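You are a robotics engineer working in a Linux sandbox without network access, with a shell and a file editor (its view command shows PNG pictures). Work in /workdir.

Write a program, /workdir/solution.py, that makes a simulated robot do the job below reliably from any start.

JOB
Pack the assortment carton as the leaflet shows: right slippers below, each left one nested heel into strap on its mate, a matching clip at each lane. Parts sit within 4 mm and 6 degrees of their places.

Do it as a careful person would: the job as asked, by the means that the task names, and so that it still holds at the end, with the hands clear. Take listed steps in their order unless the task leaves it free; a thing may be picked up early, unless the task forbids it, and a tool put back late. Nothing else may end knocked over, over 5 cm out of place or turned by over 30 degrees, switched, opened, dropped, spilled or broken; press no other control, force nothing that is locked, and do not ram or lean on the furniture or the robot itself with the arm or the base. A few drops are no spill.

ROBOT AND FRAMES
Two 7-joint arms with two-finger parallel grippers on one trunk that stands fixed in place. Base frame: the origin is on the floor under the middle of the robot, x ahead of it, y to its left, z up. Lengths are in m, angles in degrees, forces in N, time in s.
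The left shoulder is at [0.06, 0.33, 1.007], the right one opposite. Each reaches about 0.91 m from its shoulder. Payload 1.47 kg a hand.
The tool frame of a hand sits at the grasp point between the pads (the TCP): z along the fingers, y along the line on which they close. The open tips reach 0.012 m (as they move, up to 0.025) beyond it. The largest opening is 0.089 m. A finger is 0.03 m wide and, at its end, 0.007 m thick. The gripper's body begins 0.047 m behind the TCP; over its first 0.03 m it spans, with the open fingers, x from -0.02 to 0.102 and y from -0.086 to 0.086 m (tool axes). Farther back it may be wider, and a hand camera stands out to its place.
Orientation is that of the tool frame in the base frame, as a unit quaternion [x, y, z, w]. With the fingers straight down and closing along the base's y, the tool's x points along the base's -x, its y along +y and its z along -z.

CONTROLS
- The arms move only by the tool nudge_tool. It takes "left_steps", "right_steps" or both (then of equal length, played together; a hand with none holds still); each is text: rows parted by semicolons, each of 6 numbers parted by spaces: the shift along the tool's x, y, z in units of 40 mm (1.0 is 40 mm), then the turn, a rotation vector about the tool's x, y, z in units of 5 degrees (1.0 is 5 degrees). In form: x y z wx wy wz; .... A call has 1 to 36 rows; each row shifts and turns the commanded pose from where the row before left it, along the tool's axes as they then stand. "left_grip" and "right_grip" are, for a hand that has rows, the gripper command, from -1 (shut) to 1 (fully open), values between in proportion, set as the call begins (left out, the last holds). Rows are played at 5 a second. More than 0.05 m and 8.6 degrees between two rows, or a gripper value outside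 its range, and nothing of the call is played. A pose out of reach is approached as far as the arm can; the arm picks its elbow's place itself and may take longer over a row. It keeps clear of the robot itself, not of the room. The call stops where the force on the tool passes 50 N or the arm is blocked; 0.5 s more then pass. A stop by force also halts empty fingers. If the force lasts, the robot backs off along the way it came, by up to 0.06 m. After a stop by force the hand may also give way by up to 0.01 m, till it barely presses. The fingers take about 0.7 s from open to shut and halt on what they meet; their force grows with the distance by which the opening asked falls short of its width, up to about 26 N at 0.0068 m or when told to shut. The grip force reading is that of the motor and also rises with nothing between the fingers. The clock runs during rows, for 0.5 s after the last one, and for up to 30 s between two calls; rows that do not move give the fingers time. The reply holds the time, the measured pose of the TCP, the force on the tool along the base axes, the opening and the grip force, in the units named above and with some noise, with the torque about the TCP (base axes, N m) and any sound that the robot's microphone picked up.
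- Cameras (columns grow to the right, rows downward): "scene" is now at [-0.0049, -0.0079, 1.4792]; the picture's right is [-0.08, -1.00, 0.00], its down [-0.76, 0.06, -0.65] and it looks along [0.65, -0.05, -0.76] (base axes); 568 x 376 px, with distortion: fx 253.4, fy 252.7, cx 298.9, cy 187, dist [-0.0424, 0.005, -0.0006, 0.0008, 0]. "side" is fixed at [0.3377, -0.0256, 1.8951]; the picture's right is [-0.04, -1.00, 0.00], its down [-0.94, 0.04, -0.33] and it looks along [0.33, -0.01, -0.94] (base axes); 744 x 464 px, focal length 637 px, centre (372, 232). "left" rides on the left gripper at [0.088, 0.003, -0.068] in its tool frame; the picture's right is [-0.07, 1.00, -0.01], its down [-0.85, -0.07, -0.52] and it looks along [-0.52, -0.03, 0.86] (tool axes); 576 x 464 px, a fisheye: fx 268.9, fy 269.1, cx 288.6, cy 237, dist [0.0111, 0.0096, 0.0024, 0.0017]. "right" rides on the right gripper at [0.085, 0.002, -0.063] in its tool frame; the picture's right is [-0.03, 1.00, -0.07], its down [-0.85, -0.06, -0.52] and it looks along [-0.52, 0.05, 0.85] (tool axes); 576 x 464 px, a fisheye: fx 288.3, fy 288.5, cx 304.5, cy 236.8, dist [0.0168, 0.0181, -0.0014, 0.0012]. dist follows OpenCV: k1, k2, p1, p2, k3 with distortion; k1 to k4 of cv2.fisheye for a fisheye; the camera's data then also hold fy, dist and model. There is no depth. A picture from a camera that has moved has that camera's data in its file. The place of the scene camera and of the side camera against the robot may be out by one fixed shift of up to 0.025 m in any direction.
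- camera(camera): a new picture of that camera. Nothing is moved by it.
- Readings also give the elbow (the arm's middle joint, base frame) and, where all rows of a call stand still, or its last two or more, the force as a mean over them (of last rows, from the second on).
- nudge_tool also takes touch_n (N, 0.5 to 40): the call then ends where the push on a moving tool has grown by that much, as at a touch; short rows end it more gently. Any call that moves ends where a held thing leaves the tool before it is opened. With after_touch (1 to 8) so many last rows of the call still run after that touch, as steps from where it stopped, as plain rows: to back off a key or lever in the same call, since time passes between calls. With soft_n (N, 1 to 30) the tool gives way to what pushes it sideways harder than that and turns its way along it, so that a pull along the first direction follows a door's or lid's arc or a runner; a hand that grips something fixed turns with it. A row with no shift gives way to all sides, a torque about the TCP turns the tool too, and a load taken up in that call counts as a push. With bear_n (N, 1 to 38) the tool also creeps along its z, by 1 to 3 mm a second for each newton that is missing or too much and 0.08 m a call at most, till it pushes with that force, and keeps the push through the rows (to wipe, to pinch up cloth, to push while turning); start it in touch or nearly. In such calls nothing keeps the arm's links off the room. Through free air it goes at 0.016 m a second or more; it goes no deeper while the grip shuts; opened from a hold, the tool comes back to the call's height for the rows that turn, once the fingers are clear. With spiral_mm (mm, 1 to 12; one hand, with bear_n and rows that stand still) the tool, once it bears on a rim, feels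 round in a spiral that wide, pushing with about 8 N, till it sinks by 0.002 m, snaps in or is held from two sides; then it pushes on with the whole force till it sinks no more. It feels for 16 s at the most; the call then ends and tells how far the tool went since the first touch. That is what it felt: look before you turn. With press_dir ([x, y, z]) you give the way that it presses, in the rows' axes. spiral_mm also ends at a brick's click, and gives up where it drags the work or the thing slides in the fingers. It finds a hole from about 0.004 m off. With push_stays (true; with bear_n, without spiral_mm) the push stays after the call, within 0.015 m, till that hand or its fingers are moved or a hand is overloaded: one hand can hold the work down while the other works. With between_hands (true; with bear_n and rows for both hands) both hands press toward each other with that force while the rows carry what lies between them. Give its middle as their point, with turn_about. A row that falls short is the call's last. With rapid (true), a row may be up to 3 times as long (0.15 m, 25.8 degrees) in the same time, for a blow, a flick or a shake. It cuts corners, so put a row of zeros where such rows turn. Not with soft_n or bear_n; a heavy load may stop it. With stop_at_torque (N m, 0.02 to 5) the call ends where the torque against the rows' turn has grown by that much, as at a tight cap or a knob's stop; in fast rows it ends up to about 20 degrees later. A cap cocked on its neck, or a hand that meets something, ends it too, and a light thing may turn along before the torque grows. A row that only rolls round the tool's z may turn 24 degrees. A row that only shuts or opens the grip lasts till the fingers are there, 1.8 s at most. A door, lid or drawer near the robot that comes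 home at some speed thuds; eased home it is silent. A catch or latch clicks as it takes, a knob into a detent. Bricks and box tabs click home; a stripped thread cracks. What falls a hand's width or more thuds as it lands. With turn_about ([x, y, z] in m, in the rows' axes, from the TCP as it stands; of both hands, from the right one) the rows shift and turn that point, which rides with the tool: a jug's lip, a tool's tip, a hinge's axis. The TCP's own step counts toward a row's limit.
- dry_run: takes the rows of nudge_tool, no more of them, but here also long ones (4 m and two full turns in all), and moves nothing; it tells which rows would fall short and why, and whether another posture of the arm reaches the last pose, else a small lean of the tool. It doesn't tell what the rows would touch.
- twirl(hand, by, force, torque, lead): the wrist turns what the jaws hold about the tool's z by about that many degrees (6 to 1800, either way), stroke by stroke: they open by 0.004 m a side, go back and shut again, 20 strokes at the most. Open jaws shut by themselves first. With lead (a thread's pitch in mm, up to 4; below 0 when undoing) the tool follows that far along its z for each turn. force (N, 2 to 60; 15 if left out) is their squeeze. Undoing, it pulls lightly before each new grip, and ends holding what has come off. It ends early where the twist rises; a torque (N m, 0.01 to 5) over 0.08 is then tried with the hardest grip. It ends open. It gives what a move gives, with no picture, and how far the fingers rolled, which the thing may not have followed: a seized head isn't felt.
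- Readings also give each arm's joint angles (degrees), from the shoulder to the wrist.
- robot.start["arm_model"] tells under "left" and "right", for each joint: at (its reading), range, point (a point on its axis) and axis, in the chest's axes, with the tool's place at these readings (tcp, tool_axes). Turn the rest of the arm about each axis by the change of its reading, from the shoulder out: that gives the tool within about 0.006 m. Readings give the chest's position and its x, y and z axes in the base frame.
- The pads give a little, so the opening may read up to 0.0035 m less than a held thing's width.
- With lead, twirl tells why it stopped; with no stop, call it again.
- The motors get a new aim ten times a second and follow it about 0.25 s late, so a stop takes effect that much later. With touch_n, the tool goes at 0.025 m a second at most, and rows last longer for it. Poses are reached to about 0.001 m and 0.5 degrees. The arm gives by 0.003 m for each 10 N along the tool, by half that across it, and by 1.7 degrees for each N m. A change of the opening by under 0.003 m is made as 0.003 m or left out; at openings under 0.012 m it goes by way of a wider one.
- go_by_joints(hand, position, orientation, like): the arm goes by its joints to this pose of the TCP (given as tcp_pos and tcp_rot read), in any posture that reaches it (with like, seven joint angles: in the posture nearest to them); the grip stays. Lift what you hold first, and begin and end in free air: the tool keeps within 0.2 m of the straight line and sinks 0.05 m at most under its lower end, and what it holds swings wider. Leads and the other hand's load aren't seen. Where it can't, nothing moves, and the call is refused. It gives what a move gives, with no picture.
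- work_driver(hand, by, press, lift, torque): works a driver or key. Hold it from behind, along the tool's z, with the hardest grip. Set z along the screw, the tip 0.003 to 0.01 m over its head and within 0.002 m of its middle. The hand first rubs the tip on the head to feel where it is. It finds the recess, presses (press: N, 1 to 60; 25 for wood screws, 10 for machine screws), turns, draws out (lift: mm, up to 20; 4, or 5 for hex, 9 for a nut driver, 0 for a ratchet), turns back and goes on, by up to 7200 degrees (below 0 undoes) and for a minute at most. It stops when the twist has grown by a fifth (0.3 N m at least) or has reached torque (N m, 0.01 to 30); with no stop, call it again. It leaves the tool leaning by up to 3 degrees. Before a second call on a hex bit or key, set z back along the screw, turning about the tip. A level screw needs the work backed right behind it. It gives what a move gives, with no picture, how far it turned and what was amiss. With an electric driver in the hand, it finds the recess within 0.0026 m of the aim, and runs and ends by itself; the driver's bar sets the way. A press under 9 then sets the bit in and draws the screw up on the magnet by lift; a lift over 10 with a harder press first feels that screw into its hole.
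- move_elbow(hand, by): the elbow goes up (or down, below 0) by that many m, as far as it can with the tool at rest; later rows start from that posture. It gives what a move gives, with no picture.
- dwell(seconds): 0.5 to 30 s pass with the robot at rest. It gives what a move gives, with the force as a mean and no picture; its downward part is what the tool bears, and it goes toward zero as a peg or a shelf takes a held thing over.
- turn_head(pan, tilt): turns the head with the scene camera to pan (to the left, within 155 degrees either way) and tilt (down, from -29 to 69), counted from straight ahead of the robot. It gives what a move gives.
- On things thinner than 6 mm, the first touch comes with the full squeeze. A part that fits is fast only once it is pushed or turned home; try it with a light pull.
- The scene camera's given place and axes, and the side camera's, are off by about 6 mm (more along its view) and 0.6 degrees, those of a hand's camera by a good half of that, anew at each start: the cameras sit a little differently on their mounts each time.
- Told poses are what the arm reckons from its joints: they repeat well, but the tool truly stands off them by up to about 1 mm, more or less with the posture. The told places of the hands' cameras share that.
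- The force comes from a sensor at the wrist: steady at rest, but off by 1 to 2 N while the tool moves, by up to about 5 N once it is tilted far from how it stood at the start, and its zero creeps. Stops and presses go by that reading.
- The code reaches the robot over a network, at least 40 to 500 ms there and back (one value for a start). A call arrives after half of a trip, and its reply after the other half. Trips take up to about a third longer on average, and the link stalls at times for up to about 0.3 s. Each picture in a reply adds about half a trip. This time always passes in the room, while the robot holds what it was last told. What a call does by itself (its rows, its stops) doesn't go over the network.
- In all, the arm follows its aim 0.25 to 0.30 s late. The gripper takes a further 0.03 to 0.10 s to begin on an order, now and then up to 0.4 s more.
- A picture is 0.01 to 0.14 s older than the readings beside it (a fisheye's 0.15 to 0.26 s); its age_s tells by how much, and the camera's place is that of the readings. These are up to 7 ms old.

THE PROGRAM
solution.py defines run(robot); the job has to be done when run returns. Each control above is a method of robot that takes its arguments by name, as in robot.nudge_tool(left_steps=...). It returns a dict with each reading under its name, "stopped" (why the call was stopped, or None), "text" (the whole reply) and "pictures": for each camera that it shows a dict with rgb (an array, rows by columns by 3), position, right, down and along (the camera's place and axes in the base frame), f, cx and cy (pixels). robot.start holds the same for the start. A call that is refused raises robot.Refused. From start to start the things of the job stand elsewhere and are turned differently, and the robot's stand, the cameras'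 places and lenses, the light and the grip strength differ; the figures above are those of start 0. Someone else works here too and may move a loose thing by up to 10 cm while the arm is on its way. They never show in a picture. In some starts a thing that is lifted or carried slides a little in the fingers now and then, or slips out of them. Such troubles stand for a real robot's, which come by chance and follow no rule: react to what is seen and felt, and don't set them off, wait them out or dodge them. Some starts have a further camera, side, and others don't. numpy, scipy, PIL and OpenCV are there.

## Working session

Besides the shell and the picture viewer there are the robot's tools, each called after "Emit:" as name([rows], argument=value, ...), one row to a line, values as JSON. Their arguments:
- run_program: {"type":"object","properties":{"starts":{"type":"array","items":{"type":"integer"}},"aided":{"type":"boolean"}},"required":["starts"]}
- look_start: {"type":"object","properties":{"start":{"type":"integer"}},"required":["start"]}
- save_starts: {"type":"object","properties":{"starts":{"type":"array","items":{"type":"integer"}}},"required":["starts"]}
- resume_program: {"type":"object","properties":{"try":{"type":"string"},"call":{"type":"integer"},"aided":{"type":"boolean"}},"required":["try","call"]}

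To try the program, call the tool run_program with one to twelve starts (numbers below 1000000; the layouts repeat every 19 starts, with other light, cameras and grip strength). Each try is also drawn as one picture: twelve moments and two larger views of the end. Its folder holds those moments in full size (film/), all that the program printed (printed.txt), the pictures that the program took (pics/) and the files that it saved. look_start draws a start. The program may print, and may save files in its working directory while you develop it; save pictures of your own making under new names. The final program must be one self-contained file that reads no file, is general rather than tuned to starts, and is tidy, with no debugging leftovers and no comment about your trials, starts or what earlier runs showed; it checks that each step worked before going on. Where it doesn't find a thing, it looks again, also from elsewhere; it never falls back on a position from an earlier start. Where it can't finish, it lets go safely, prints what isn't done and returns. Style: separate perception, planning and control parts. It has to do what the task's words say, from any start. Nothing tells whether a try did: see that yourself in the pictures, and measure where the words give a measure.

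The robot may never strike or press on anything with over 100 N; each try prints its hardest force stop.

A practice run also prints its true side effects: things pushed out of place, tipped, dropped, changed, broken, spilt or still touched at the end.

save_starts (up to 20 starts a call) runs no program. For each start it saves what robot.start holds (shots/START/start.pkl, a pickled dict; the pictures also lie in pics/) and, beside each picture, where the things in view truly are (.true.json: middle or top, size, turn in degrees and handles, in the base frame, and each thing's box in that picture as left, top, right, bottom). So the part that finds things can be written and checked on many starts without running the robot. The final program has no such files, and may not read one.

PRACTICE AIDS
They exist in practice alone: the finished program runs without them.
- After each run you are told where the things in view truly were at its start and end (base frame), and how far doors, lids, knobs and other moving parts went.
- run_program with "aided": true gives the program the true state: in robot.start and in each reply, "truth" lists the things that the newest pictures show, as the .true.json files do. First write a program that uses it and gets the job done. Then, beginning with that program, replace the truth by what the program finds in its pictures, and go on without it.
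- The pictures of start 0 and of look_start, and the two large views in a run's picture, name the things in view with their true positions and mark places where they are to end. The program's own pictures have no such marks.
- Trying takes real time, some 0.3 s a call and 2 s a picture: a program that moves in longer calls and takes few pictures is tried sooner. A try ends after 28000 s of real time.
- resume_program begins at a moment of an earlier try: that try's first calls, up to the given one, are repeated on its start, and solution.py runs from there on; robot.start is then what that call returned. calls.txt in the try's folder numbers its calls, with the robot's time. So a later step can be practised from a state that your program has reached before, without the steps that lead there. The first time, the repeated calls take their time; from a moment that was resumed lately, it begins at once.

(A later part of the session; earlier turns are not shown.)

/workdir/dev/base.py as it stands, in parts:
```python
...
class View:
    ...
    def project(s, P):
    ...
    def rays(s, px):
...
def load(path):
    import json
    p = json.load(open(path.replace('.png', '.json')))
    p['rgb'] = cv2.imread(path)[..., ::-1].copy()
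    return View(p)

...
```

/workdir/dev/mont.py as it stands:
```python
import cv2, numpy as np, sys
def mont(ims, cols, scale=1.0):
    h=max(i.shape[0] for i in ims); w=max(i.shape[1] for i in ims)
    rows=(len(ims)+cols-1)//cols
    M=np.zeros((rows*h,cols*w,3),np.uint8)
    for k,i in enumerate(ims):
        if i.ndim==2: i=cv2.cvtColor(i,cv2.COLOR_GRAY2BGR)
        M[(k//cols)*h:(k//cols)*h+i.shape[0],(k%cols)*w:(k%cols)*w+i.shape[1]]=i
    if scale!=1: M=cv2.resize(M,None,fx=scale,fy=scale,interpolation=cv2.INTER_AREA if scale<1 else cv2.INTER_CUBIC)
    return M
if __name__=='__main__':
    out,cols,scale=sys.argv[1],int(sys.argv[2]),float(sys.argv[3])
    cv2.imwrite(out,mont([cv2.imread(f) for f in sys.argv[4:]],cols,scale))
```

View /workdir/v/a.png

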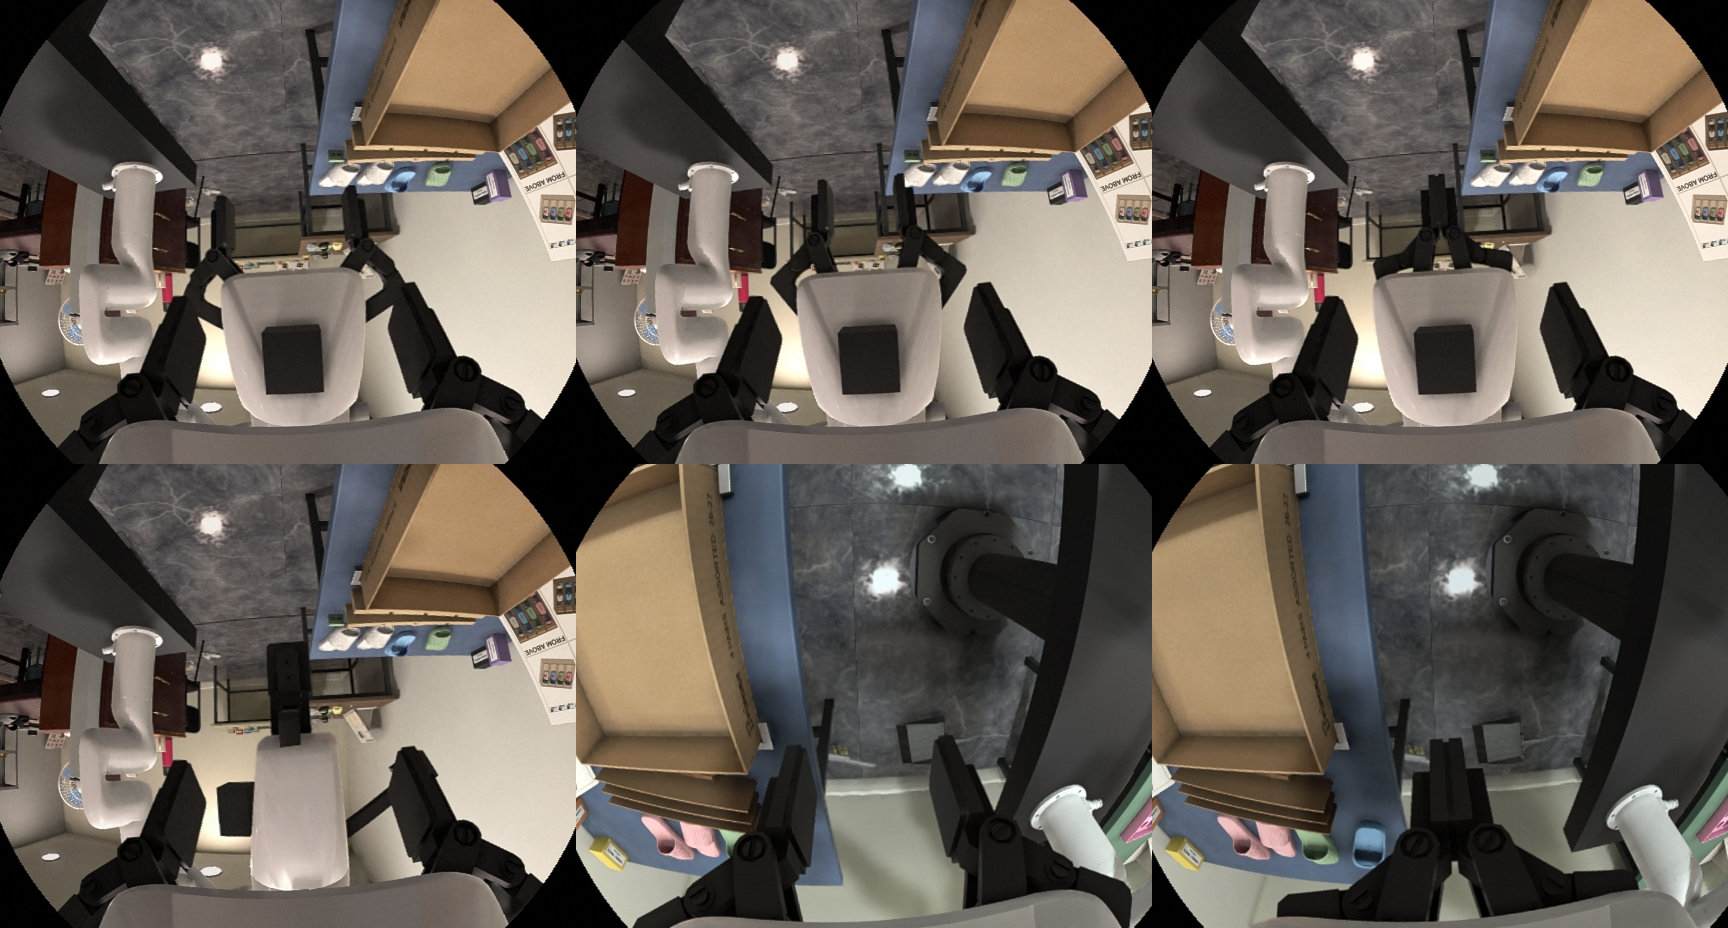

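View /workdir/v/b.png

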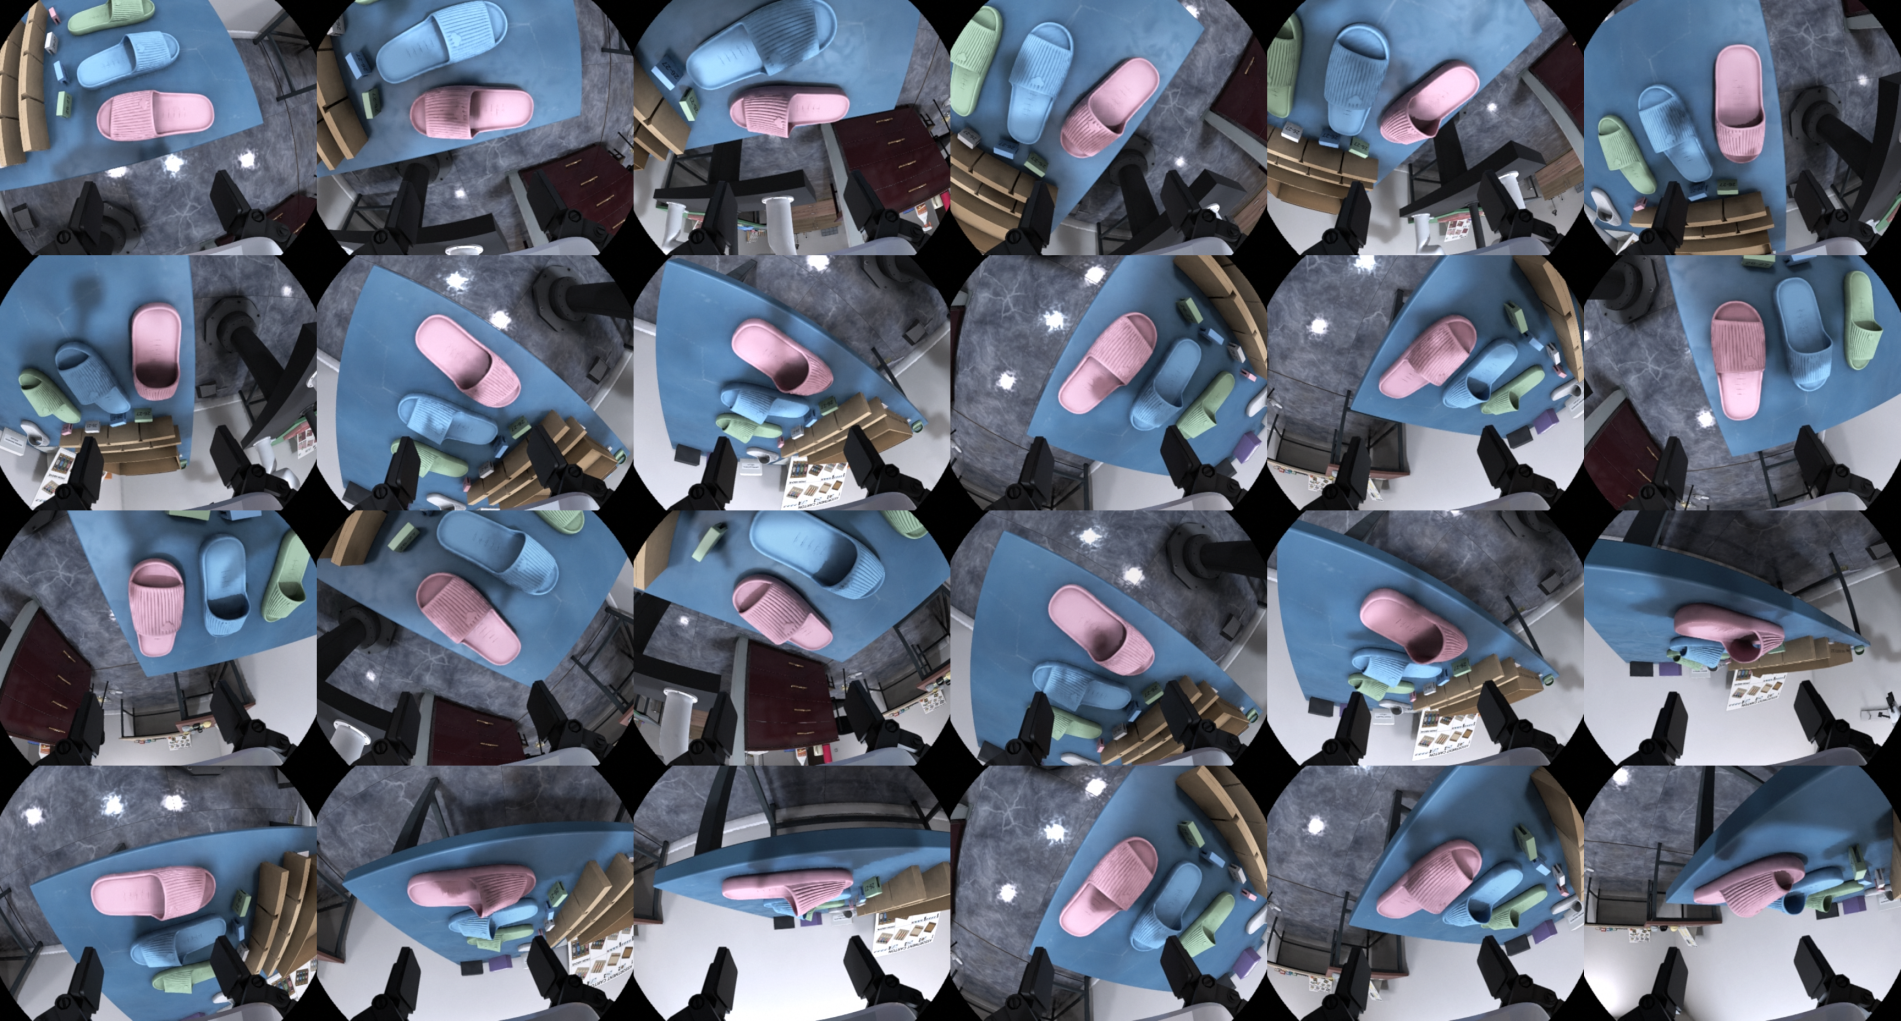

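```bash
cd /workdir && cat > dev/ba.py <<'E'
import sys; sys.path.insert(0,'/workdir/dev')
from base import *
import glob, copy
from scipy.optimize import least_squares
def corrected(v,d):
    w=copy.copy(v); w.pos=v.pos+v.R.T@d[:3]; w.R=Rot.from_rotvec(d[3:6]).as_matrix().T@v.R; return w
def matches(V):
    sift=cv2.SIFT_create(1500,contrastThreshold=0.015,enable_precise_upscale=True); F=[]
    for v in V:
        g=cv2.cvtColor(v.rgb,cv2.COLOR_RGB2GRAY); m=np.zeros_like(g); cv2.circle(m,(288,232),280,255,-1); m[400:]=0
        k,d=sift.detectAndCompute(g,m); F.append((np.array([p.pt for p in k]),d))
    M=[]; bf=cv2.BFMatcher()
    for i in range(len(V)):
        for j in range(i):
            b=V[j].pos-V[i].pos
            if np.linalg.norm(b)<0.02: continue
            mm=[m for m,n in bf.knnMatch(F[i][1],F[j][1],k=2) if m.distance<0.75*n.distance]
            if len(mm)<5: continue
            a=F[i][0][[m.queryIdx for m in mm]]; c=F[j][0][[m.trainIdx for m in mm]]
            ok=np.linalg.norm(a-c,axis=1)>3; a,c=a[ok],c[ok]
            e=epi(V[i],V[j],a,c); ok=abs(e)<10
            if ok.sum()>=4: M.append((i,j,a[ok],c[ok]))
    return M
def epi(u,v,a,c):
    r,s=u.rays(a),v.rays(c); b=v.pos-u.pos
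    n1,n2=np.cross(b,r),np.cross(b,s)
    return 280*(n1*s).sum(1)/np.sqrt((n1**2).sum(1)+(n2**2).sum(1))
def solve(V,M,extra=False):
    def res(x):
        W=[corrected(v,np.r_[x[:3]*1e-3,np.radians(x[3:6])]) for v in V]
        if extra:
            for w in W: w.fx*=1+x[6]/100; w.fy*=1+x[6]/100; w.cx+=x[7]; w.cy+=x[8]
        return np.concatenate([epi(W[i],W[j],a,c) for i,j,a,c in M])
    x=np.zeros(9 if extra else 6)
    for fs in (2,0.7,0.3):
        r=least_squares(res,x,loss='cauchy',f_scale=fs,diff_step=None,max_nfev=15); x=r.x
    e=res(x); print('n',len(e),'med',np.median(abs(e)),'before',np.median(abs(res(x*0))),np.round(x,2))
    return np.r_[x[:3]*1e-3,np.radians(x[3:6])]
if __name__=='__main__':
    run,side=sys.argv[1:3]
    V=[load(f) for f in sorted(glob.glob(f'{run}/pics/*_{side}.png'))]
    M=matches(V); d=solve(V,M); solve(V,M,True); np.save(f'{run}/d_{side}.npy',d)
E
time python3 dev/ba.py runs/004_start2 right; python3 dev/ba.py runs/004_start0 right;  python3 dev/ba.py runs/003_start0 right; python3 dev/ba.py runs/003_start0 left
```

```text
n 20713 med 0.19523774565949298 before 0.6103538614974187 [-0.93  1.91  0.56 -0.05  0.36 -0.37]
n 20713 med 0.18604961880495674 before 0.6103538614974187 [-1.1   2.07 -0.41 -0.03  0.13 -0.38  0.13 -1.11 -0.03]
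n 3696 med 0.2280329100365141 before 1.1864016831768787 [-2.41  1.01 -0.73  0.18 -0.01  0.08]
n 3696 med 0.20729190680684706 before 1.1864016831768787 [-2.5   0.89 -0.84  0.31 -0.18  0.07  0.   -0.9  -0.69]
n 4305 med 0.3077947154573246 before 0.5345960307210714 [-0.65  0.99 -1.08  0.17 -0.21  0.11]
n 4305 med 0.3065629815227632 before 0.5345960307210714 [-0.77  1.09 -1.2   0.18 -0.26  0.1   0.05 -0.31 -0.02]
n 1898 med 0.27663617215385494 before 0.8252085616016327 [-0.13 -0.06 -2.04 -0.35 -0.05 -0.26]
n 1898 med 0.2788897426111438 before 0.8252085616016327 [-0.74 -0.17 -2.81 -0.24 -0.28 -0.29  0.11 -1.28 -0.6 ]
real	0m36.577s
user	0m45.987s
sys	0m0.429s
```

```bash
cd /workdir && cat > dev/hull.py <<'E'
from ba import *
from mont import mont
run='runs/004_start2'; d=np.load(run+'/d_right.npy')
fs=sorted(glob.glob(run+'/pics/*_right.png'))[1:25]
V=[corrected(load(f),d) for f in fs]
c=np.array([0.507,-0.512,0.7395]); Rz=Rot.from_euler('z',-17,degrees=True).as_matrix()
def ortho(v,o,ex,ey,w,h,res=0.0002):
    U,W=np.meshgrid(np.arange(-w/2,w/2,res),np.arange(-h/2,h/2,res))
    P=np.array(o)+U[...,None]*np.array(ex)+W[...,None]*np.array(ey)
    px=v.project(c+P@Rz.T).astype(np.float32)
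    return cv2.remap(v.rgb[...,::-1],px[...,0],px[...,1],cv2.INTER_CUBIC)
if __name__=='__main__':
    X,Y,Z=np.meshgrid(np.arange(-36,36.1,.5),np.arange(-84,84.1,.5),np.arange(0,52,.5),indexing='ij')
    P=np.stack([X,Y,Z],-1).reshape(-1,3).astype(np.float32)*1e-3; idx=np.arange(len(P)); out=np.zeros(len(P),np.int8)
    for v in V:
        a=v.rgb.astype(float); m=(((a[...,0]-a[...,1])>0.02*a[...,0]+2)&(a[...,0]>0.9*a[...,2])).astype(np.uint8)
        m=cv2.morphologyEx(m,cv2.MORPH_CLOSE,np.ones((3,3)))
        cs,_=cv2.findContours(m,cv2.RETR_EXTERNAL,cv2.CHAIN_APPROX_NONE); cv2.drawContours(m,cs,-1,1,-1)
        px=np.round(v.project(c+P[idx]@Rz.T)).astype(int).clip(0,[575,463])
        out[idx]+=1-m[px[:,1],px[:,0]].astype(np.int8); idx=idx[out[idx]<2]
    H=(out<2).reshape(X.shape); H1=(out<1).reshape(X.shape); np.save('dev/hull.npy',out.reshape(X.shape))
    print('bbox',P[idx].min(0),P[idx].max(0))
    for y in range(-78,80,6):
        j=int((y+84)*2); s=H[:,j]; xs=X[:,0,0]; 
        t=''
        for z in (1,4,8,12,16,20,25,30,35,40):
            r=xs[s[:,z*2]]; t+=' %5.1f %4.1f|'%(r.min(),r.max()) if len(r) else '           |'
        print('%3d'%y,t,'top',Z[0,0][H1[:,j].any(0)].max() if H1[:,j].any() else 0)
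    ims=[ortho(V[0],(0,0,.015),(0,-1,0),(-1,0,0),.18,.08),ortho(V[20],(0,0,.025),(0,-1,0),(0,0,-1),.18,.08),ortho(V[19],(0,0,.025),(0,-1,0),(0,0,-1),.18,.08),ortho(V[2],(0,0,.025),(0,1,0),(0,0,-1),.18,.08),
         np.hstack([ortho(V[6],(0,0,.025),(1,0,0),(0,0,-1),.09,.08),ortho(V[12],(0,0.055,.025),(-1,0,0),(0,0,-1),.09,.08)]),ortho(V[17],(0,0,.025),(.7,-.7,0),(0,0,-1),.18,.08)]
    cv2.imwrite('v/a.png',mont(ims,2))
E
python3 dev/hull.py; P=runs/004_start2/pics;  R=($(ls $P/*_right.png)); python3 dev/mont.py v/b.png 3 1.1 ${R[@]:25:9}
```

```text
bbox [-0.031  -0.0795  0.    ] [0.0315 0.0785 0.0485]
-78            |  -8.0  7.0| -10.5 10.5|  -9.0  9.5|  -9.0  7.5|           |           |           |           |           | top 17.0
-72  -14.5 17.0| -18.0 19.0| -19.0 19.5| -19.0 20.0| -18.5 18.5| -10.0  1.5|           |           |           |           | top 19.5
-66  -18.0 20.5| -21.5 22.5| -22.5 22.5| -22.5 23.5| -22.0 22.5| -17.5  8.5|           |           |           |           | top 21.0
-60  -18.0 22.5| -23.5 24.0| -24.5 24.5| -24.5 25.0| -24.0 24.5| -21.0 12.5|           |           |           |           | top 22.0
-54  -18.5 24.0| -24.0 24.5| -25.0 25.5| -25.5 26.0| -25.0 25.0| -22.0 13.0| -17.0 -11.0|           |           |           | top 23.5
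-48  -19.0 24.0| -24.5 25.5| -25.5 26.0| -26.0 26.5| -25.0 25.5| -22.5 16.0| -17.0 -12.0|           |           |           | top 24.5
-42  -18.5 24.5| -24.5 26.0| -26.0 26.5| -26.0 27.0| -25.5 26.0| -23.0 19.5| -18.0 -7.0|           |           |           | top 25.5
-36  -18.5 24.5| -25.0 26.0| -25.5 27.0| -26.0 27.5| -25.5 26.5| -23.0 20.0| -18.5 -6.0|           |           |           | top 26.0
-30  -20.0 25.0| -25.0 25.5| -26.0 26.5| -26.0 27.5| -26.0 26.5| -23.0 22.0| -18.0  5.5|           |           |           | top 26.0
-24  -20.0 24.5| -25.0 25.5| -26.5 27.0| -26.5 28.0| -26.0 27.0| -23.5 21.5| -18.5  8.0|   0.5  3.0|           |           | top 26.5
-18  -20.5 24.0| -25.5 26.0| -27.0 28.0| -27.0 28.5| -27.0 28.0| -24.0 22.0| -19.0 12.5|  -5.5  7.0|  -2.0 -1.5|           | top 26.5
-12  -21.5 24.0| -26.0 25.5| -27.5 27.5| -28.0 28.5| -27.0 28.5| -24.5 22.5| -19.5 16.0| -12.0  7.5|  -6.5 -1.0|           | top 27.0
 -6  -22.5 26.0| -26.5 27.0| -28.0 28.5| -28.5 28.5| -28.0 29.0| -26.0 26.5| -23.0 19.5| -12.5 11.0|  -6.5  2.5|           | top 28.5
  0  -23.0 26.5| -27.5 27.0| -28.5 28.0| -28.5 29.5| -29.0 30.0| -28.5 29.5| -27.5 28.0| -24.5 21.5| -21.0 13.5|  -9.5  6.0| top 37.0
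  6  -23.0 25.5| -28.0 26.5| -29.5 28.0| -29.5 29.5| -30.0 30.0| -29.5 30.0| -28.5 29.0| -27.5 27.0| -25.5 25.0| -22.5 20.5| top 46.5
 12  -23.5 26.5| -28.5 26.5| -30.0 29.0| -30.5 30.0| -30.5 30.5| -29.5 30.0| -29.0 28.5| -27.5 27.0| -25.0 24.0| -22.0 18.0| top 46.0
 18  -25.0 27.0| -29.0 27.5| -30.5 29.5| -30.5 30.5| -30.5 31.0| -29.5 30.0| -29.0 28.5| -27.0 26.5| -24.5 21.5| -19.5 15.0| top 42.5
 24  -24.5 26.0| -29.5 27.0| -30.5 29.5| -31.0 31.0| -30.5 31.0| -30.0 30.0| -29.0 28.5| -26.0 25.5| -23.0 19.0| -16.5  5.5| top 40.0
 30  -23.0 26.5| -29.5 28.0| -31.0 29.0| -31.0 30.5| -30.5 30.5| -30.0 29.5| -28.5 27.5| -25.0 24.0| -18.0 14.5| -11.0  1.5| top 37.5
 36  -23.5 25.5| -29.5 27.5| -31.0 29.5| -31.0 31.0| -31.0 30.5| -29.5 29.0| -27.5 27.0| -23.5 21.0| -15.5  7.5|           | top 35.5
 42  -22.5 25.5| -29.0 27.0| -30.5 28.0| -30.5 30.0| -30.5 29.5| -29.0 28.0| -26.5 25.0| -20.5 15.5|  -8.0  1.5|           | top 33.0
 48  -22.5 24.5| -29.0 26.0| -30.0 27.5| -30.0 29.0| -29.5 28.5| -28.0 27.0| -24.5 23.5| -18.5 10.5|           |           | top 31.0
 54  -21.0 23.5| -28.0 25.0| -29.0 25.5| -29.0 28.0| -29.0 26.5| -27.5 24.0| -23.0 19.0|  -5.0 -3.0|           |           | top 29.5
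 60  -20.5 20.5| -26.0 22.0| -27.5 24.0| -27.5 25.0| -26.5 24.0| -24.0 20.0| -11.5  6.5|           |           |           | top 26.5
 66  -18.5 18.0| -24.0 19.5| -25.0 21.5| -25.0 22.0| -23.5 20.0| -18.5 12.0|           |           |           |           | top 22.0
 72  -14.5 12.5| -18.5 14.0| -20.5 15.5| -21.0 16.0| -17.5 12.5|           |           |           |           |           | top 18.5
 78            |           |  -9.5  3.5|  -7.5  2.5|           |           |           |           |           |           | top 13.5
```

View /workdir/v/a.png

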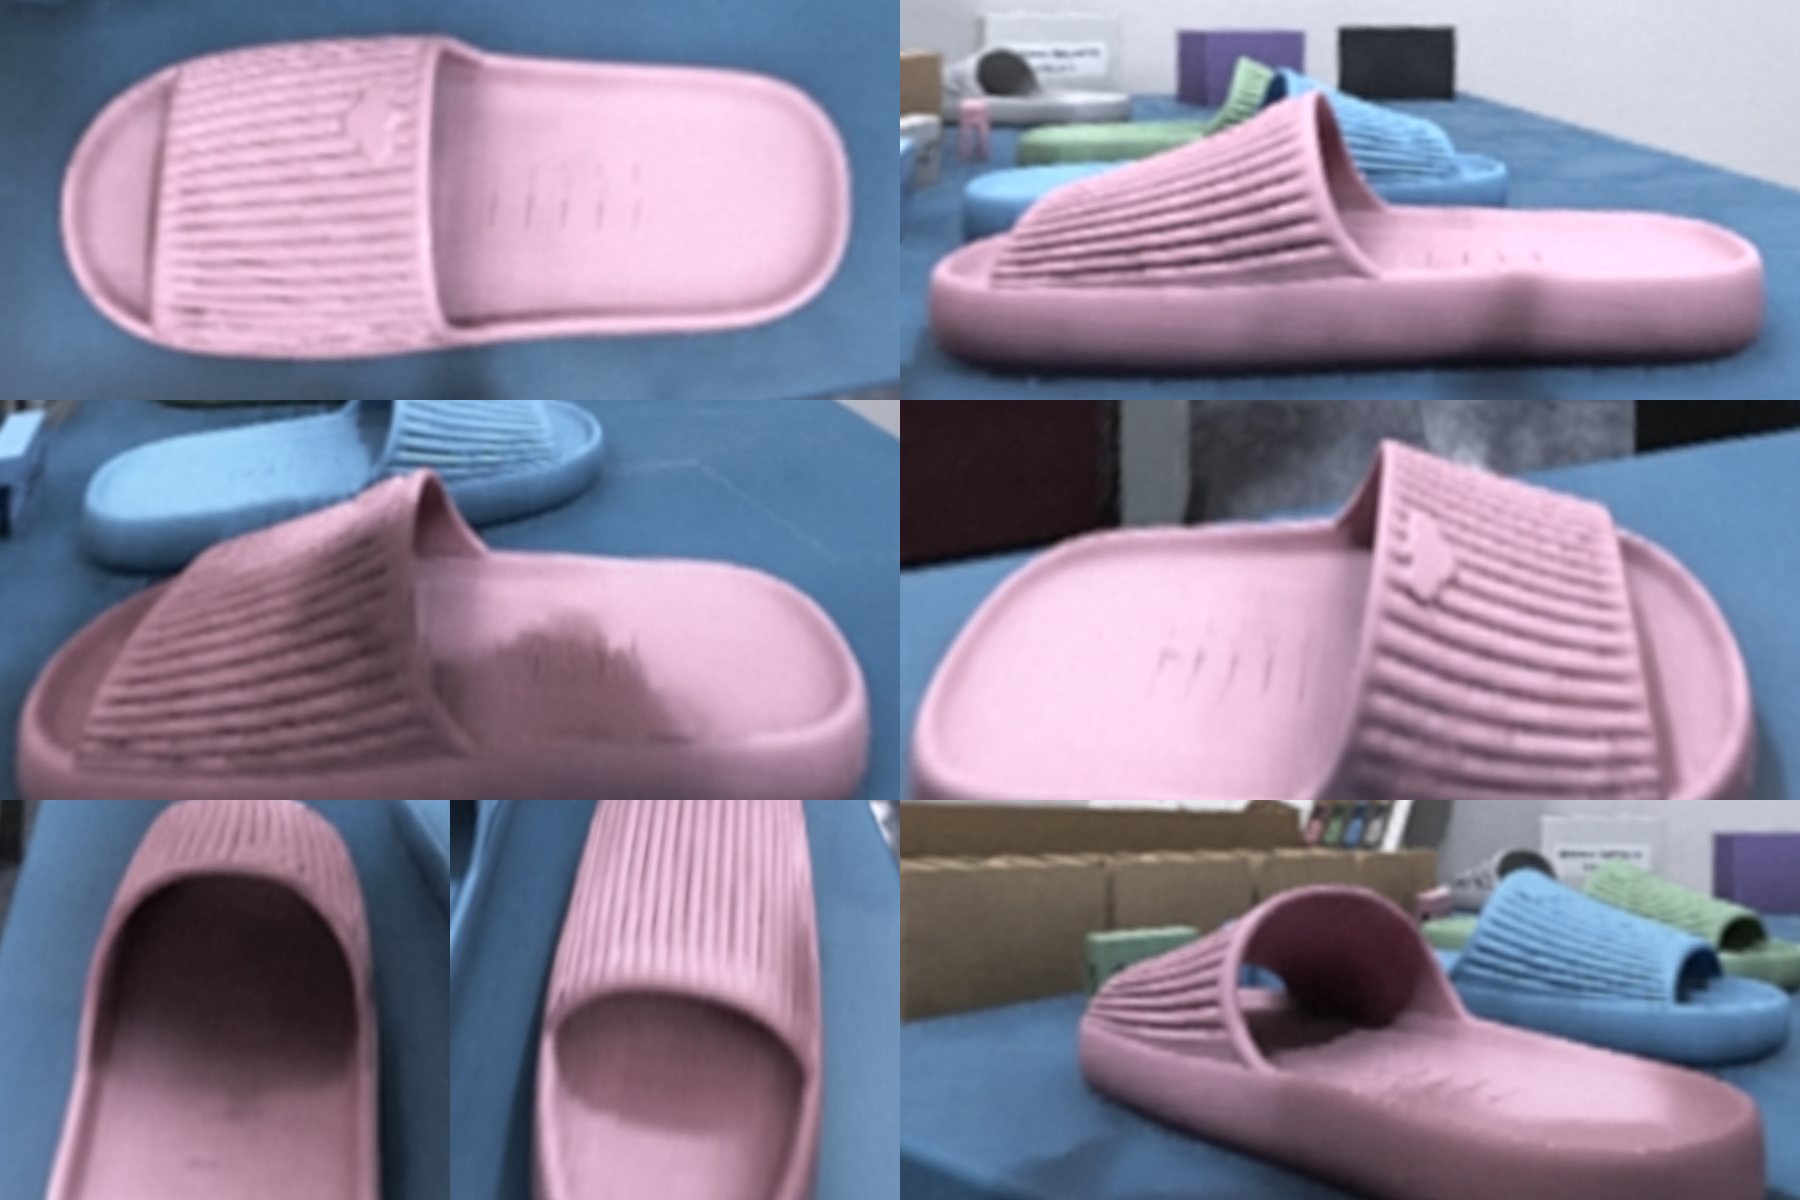

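View /workdir/v/b.png

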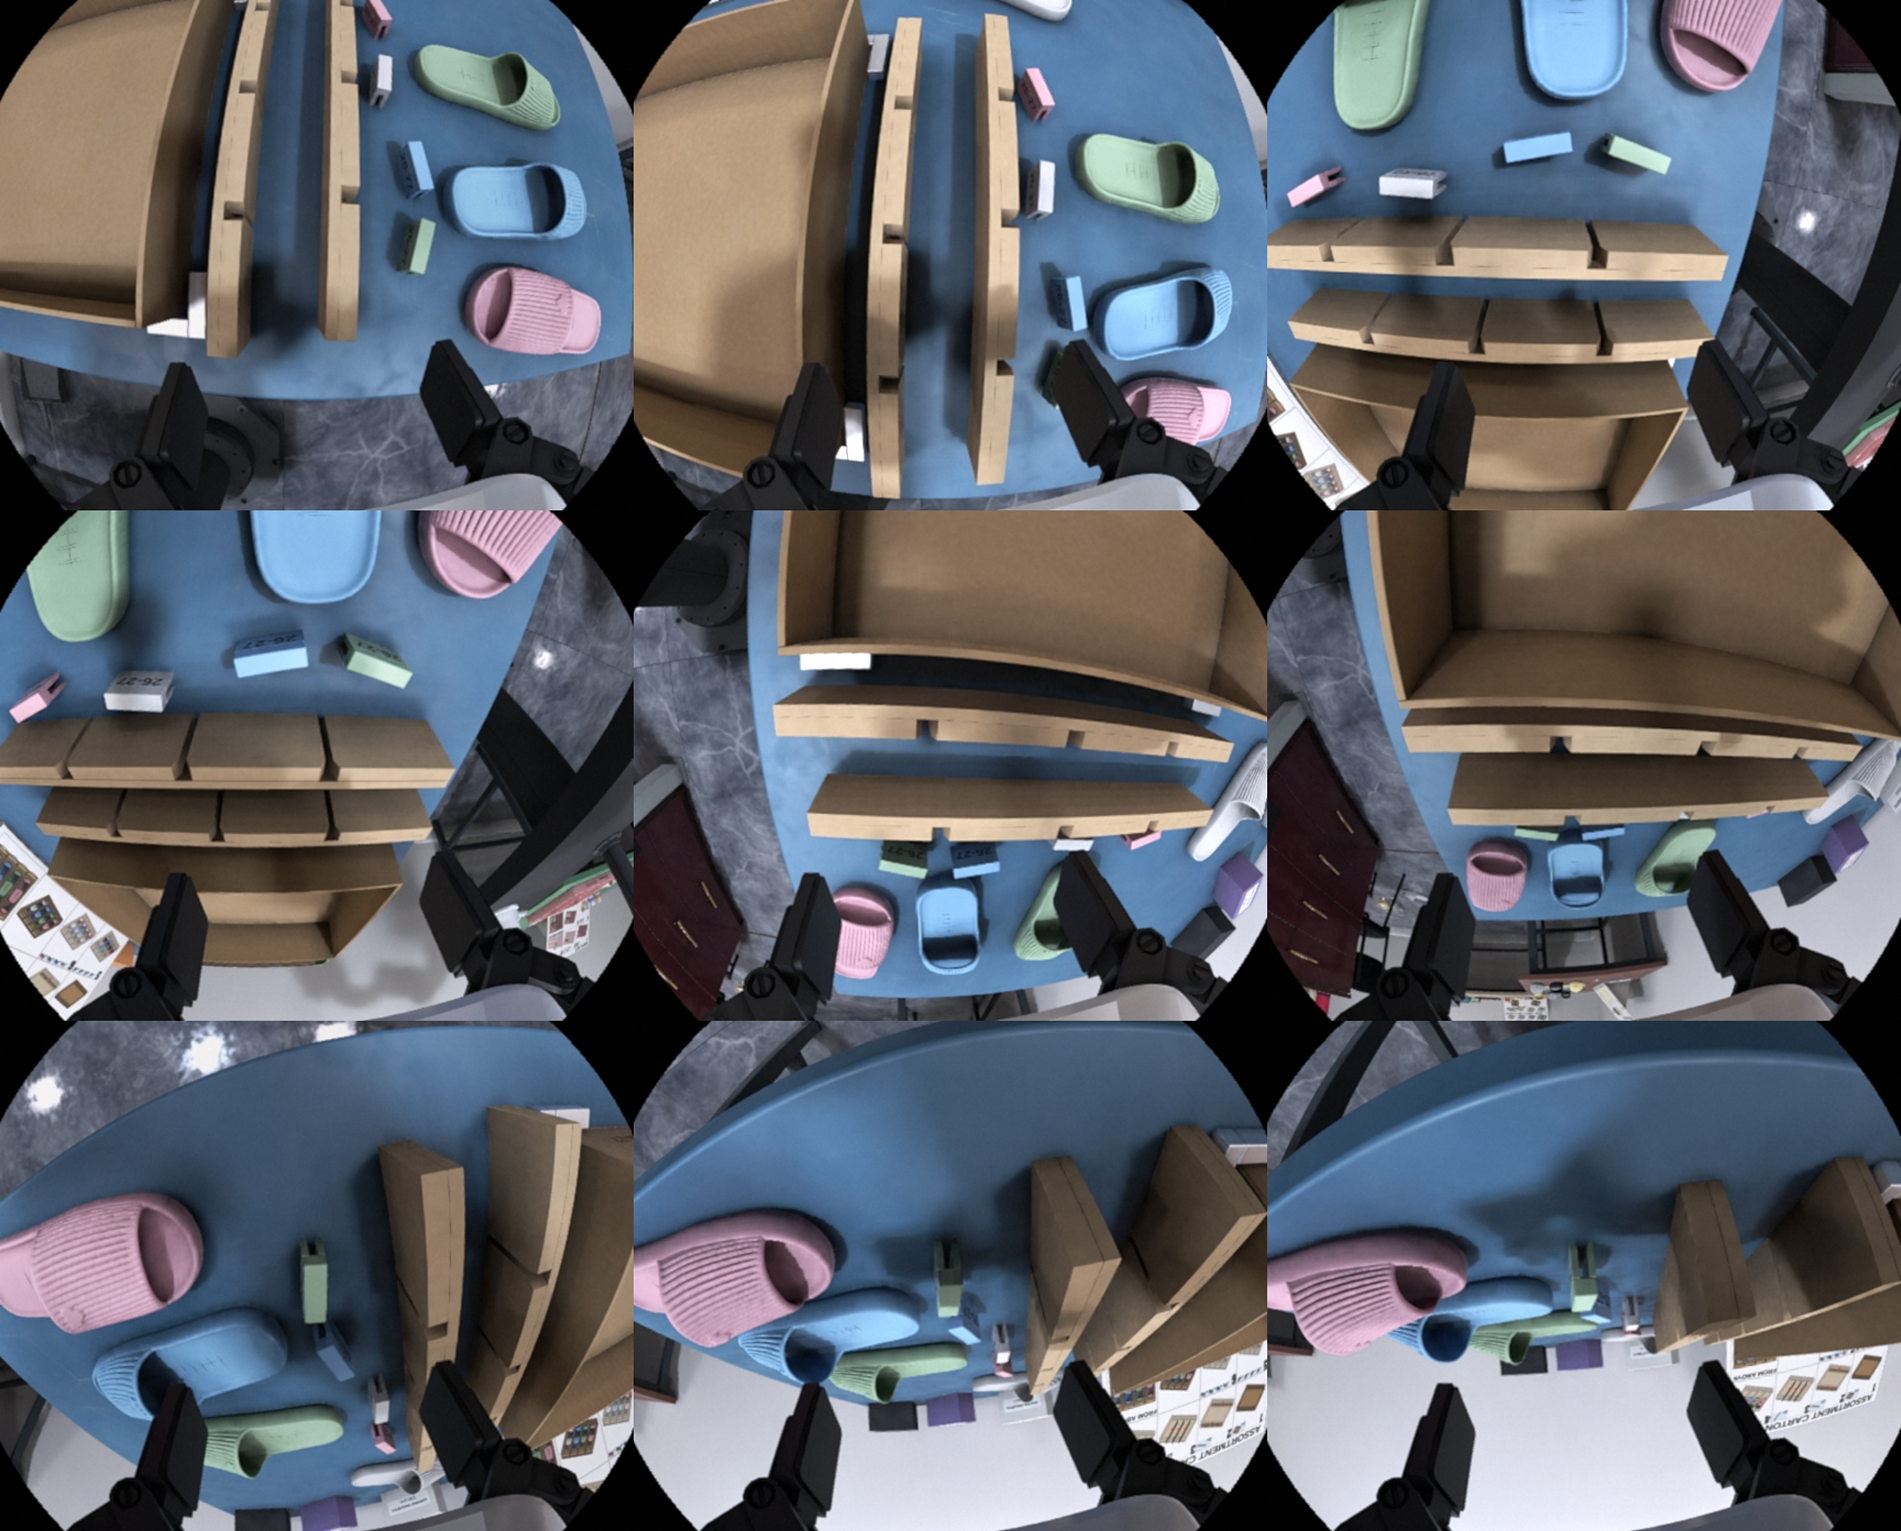

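```bash
cd /workdir && cat > dev/meas.py <<'E'
from ba import *
from mont import mont
def ortho(v,o,ex,ey,w,h,res=0.0002,grid=0.01,gam=0.6):
    U,W=np.meshgrid(np.arange(-w/2,w/2,res),np.arange(-h/2,h/2,res))
    P=np.array(o)+U[...,None]*np.array(ex)+W[...,None]*np.array(ey)
    px=v.project(P).astype(np.float32)
    im=cv2.remap(v.rgb[...,::-1],px[...,0],px[...,1],cv2.INTER_CUBIC); im=(255*(im/255.)**gam).astype(np.uint8)
    if grid:
        for u in np.arange(-20,21)*grid:
            for t in np.arange(-20,21)*grid:
                cv2.circle(im,(int(round((u+w/2)/res)),int(round((t+h/2)/res))),1,(0,0,255) if u and t else (0,255,255),-1)
    return im
if __name__=='__main__':
    P='runs/004_start0/pics/'; dl=np.load('runs/003_start0/d_left.npy')
    ims=[ortho(corrected(load(P+n+'_left.png'),dl),(0.4185,-0.0195+yy,0.9493+.03),(1,0,0),(0,0,-1),.13,.12,0.0002) for n,yy in [('008',0),('016',0.0),('030',0.01)]]
    ims.append(ortho(corrected(load(P+'034_left.png'),dl),(0.4195,-0.0195+.005,0.9498+.03),(1,0,0),(0,0,-1),.13,.12,0.0002))
    P='runs/004_start2/pics/'; d=np.load('runs/004_start2/d_right.npy')
    R=Rot.from_euler('z',-6,degrees=True).as_matrix(); c=np.array([0.669,-0.353,0.7868])
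    a=ortho(corrected(load(P+'078_right.png'),d),c+R@[-.11,0,0],R[:,0],-R[:,1],.13*.75,.045,0.00015)
    b=ortho(corrected(load(P+'080_right.png'),d),c+R@[-.11,-.008,-.02],R[:,0],(0,0,-1),.13*.75,.045,0.00015)
    ims.append(np.vstack([a,b]))
    R=Rot.from_euler('z',-20,degrees=True).as_matrix(); c=np.array([0.567,-0.396,0.7495])
    ims.append(ortho(corrected(load(P+'091_right.png'),d),c+R@[-.0165,0,0],-R[:,1],(0,0,-1),.13*.35,.12*.35,0.00007,0.005))
    cv2.imwrite('v/a.png',mont(ims,3))
    P='runs/004_start0/pics/'; o,ex,ey=np.load('dev/leaf0.npy')
    ims=[ortho(load(P+n+'_right.png'),o+.162*ex+.082*ey,ex,ey,.112,.108,0.00012,0,0.8) for n in ['043','048']]
    cv2.imwrite('v/b.png',mont(ims,2))
E
python3 dev/meas.py
```

```text
(no output)
```

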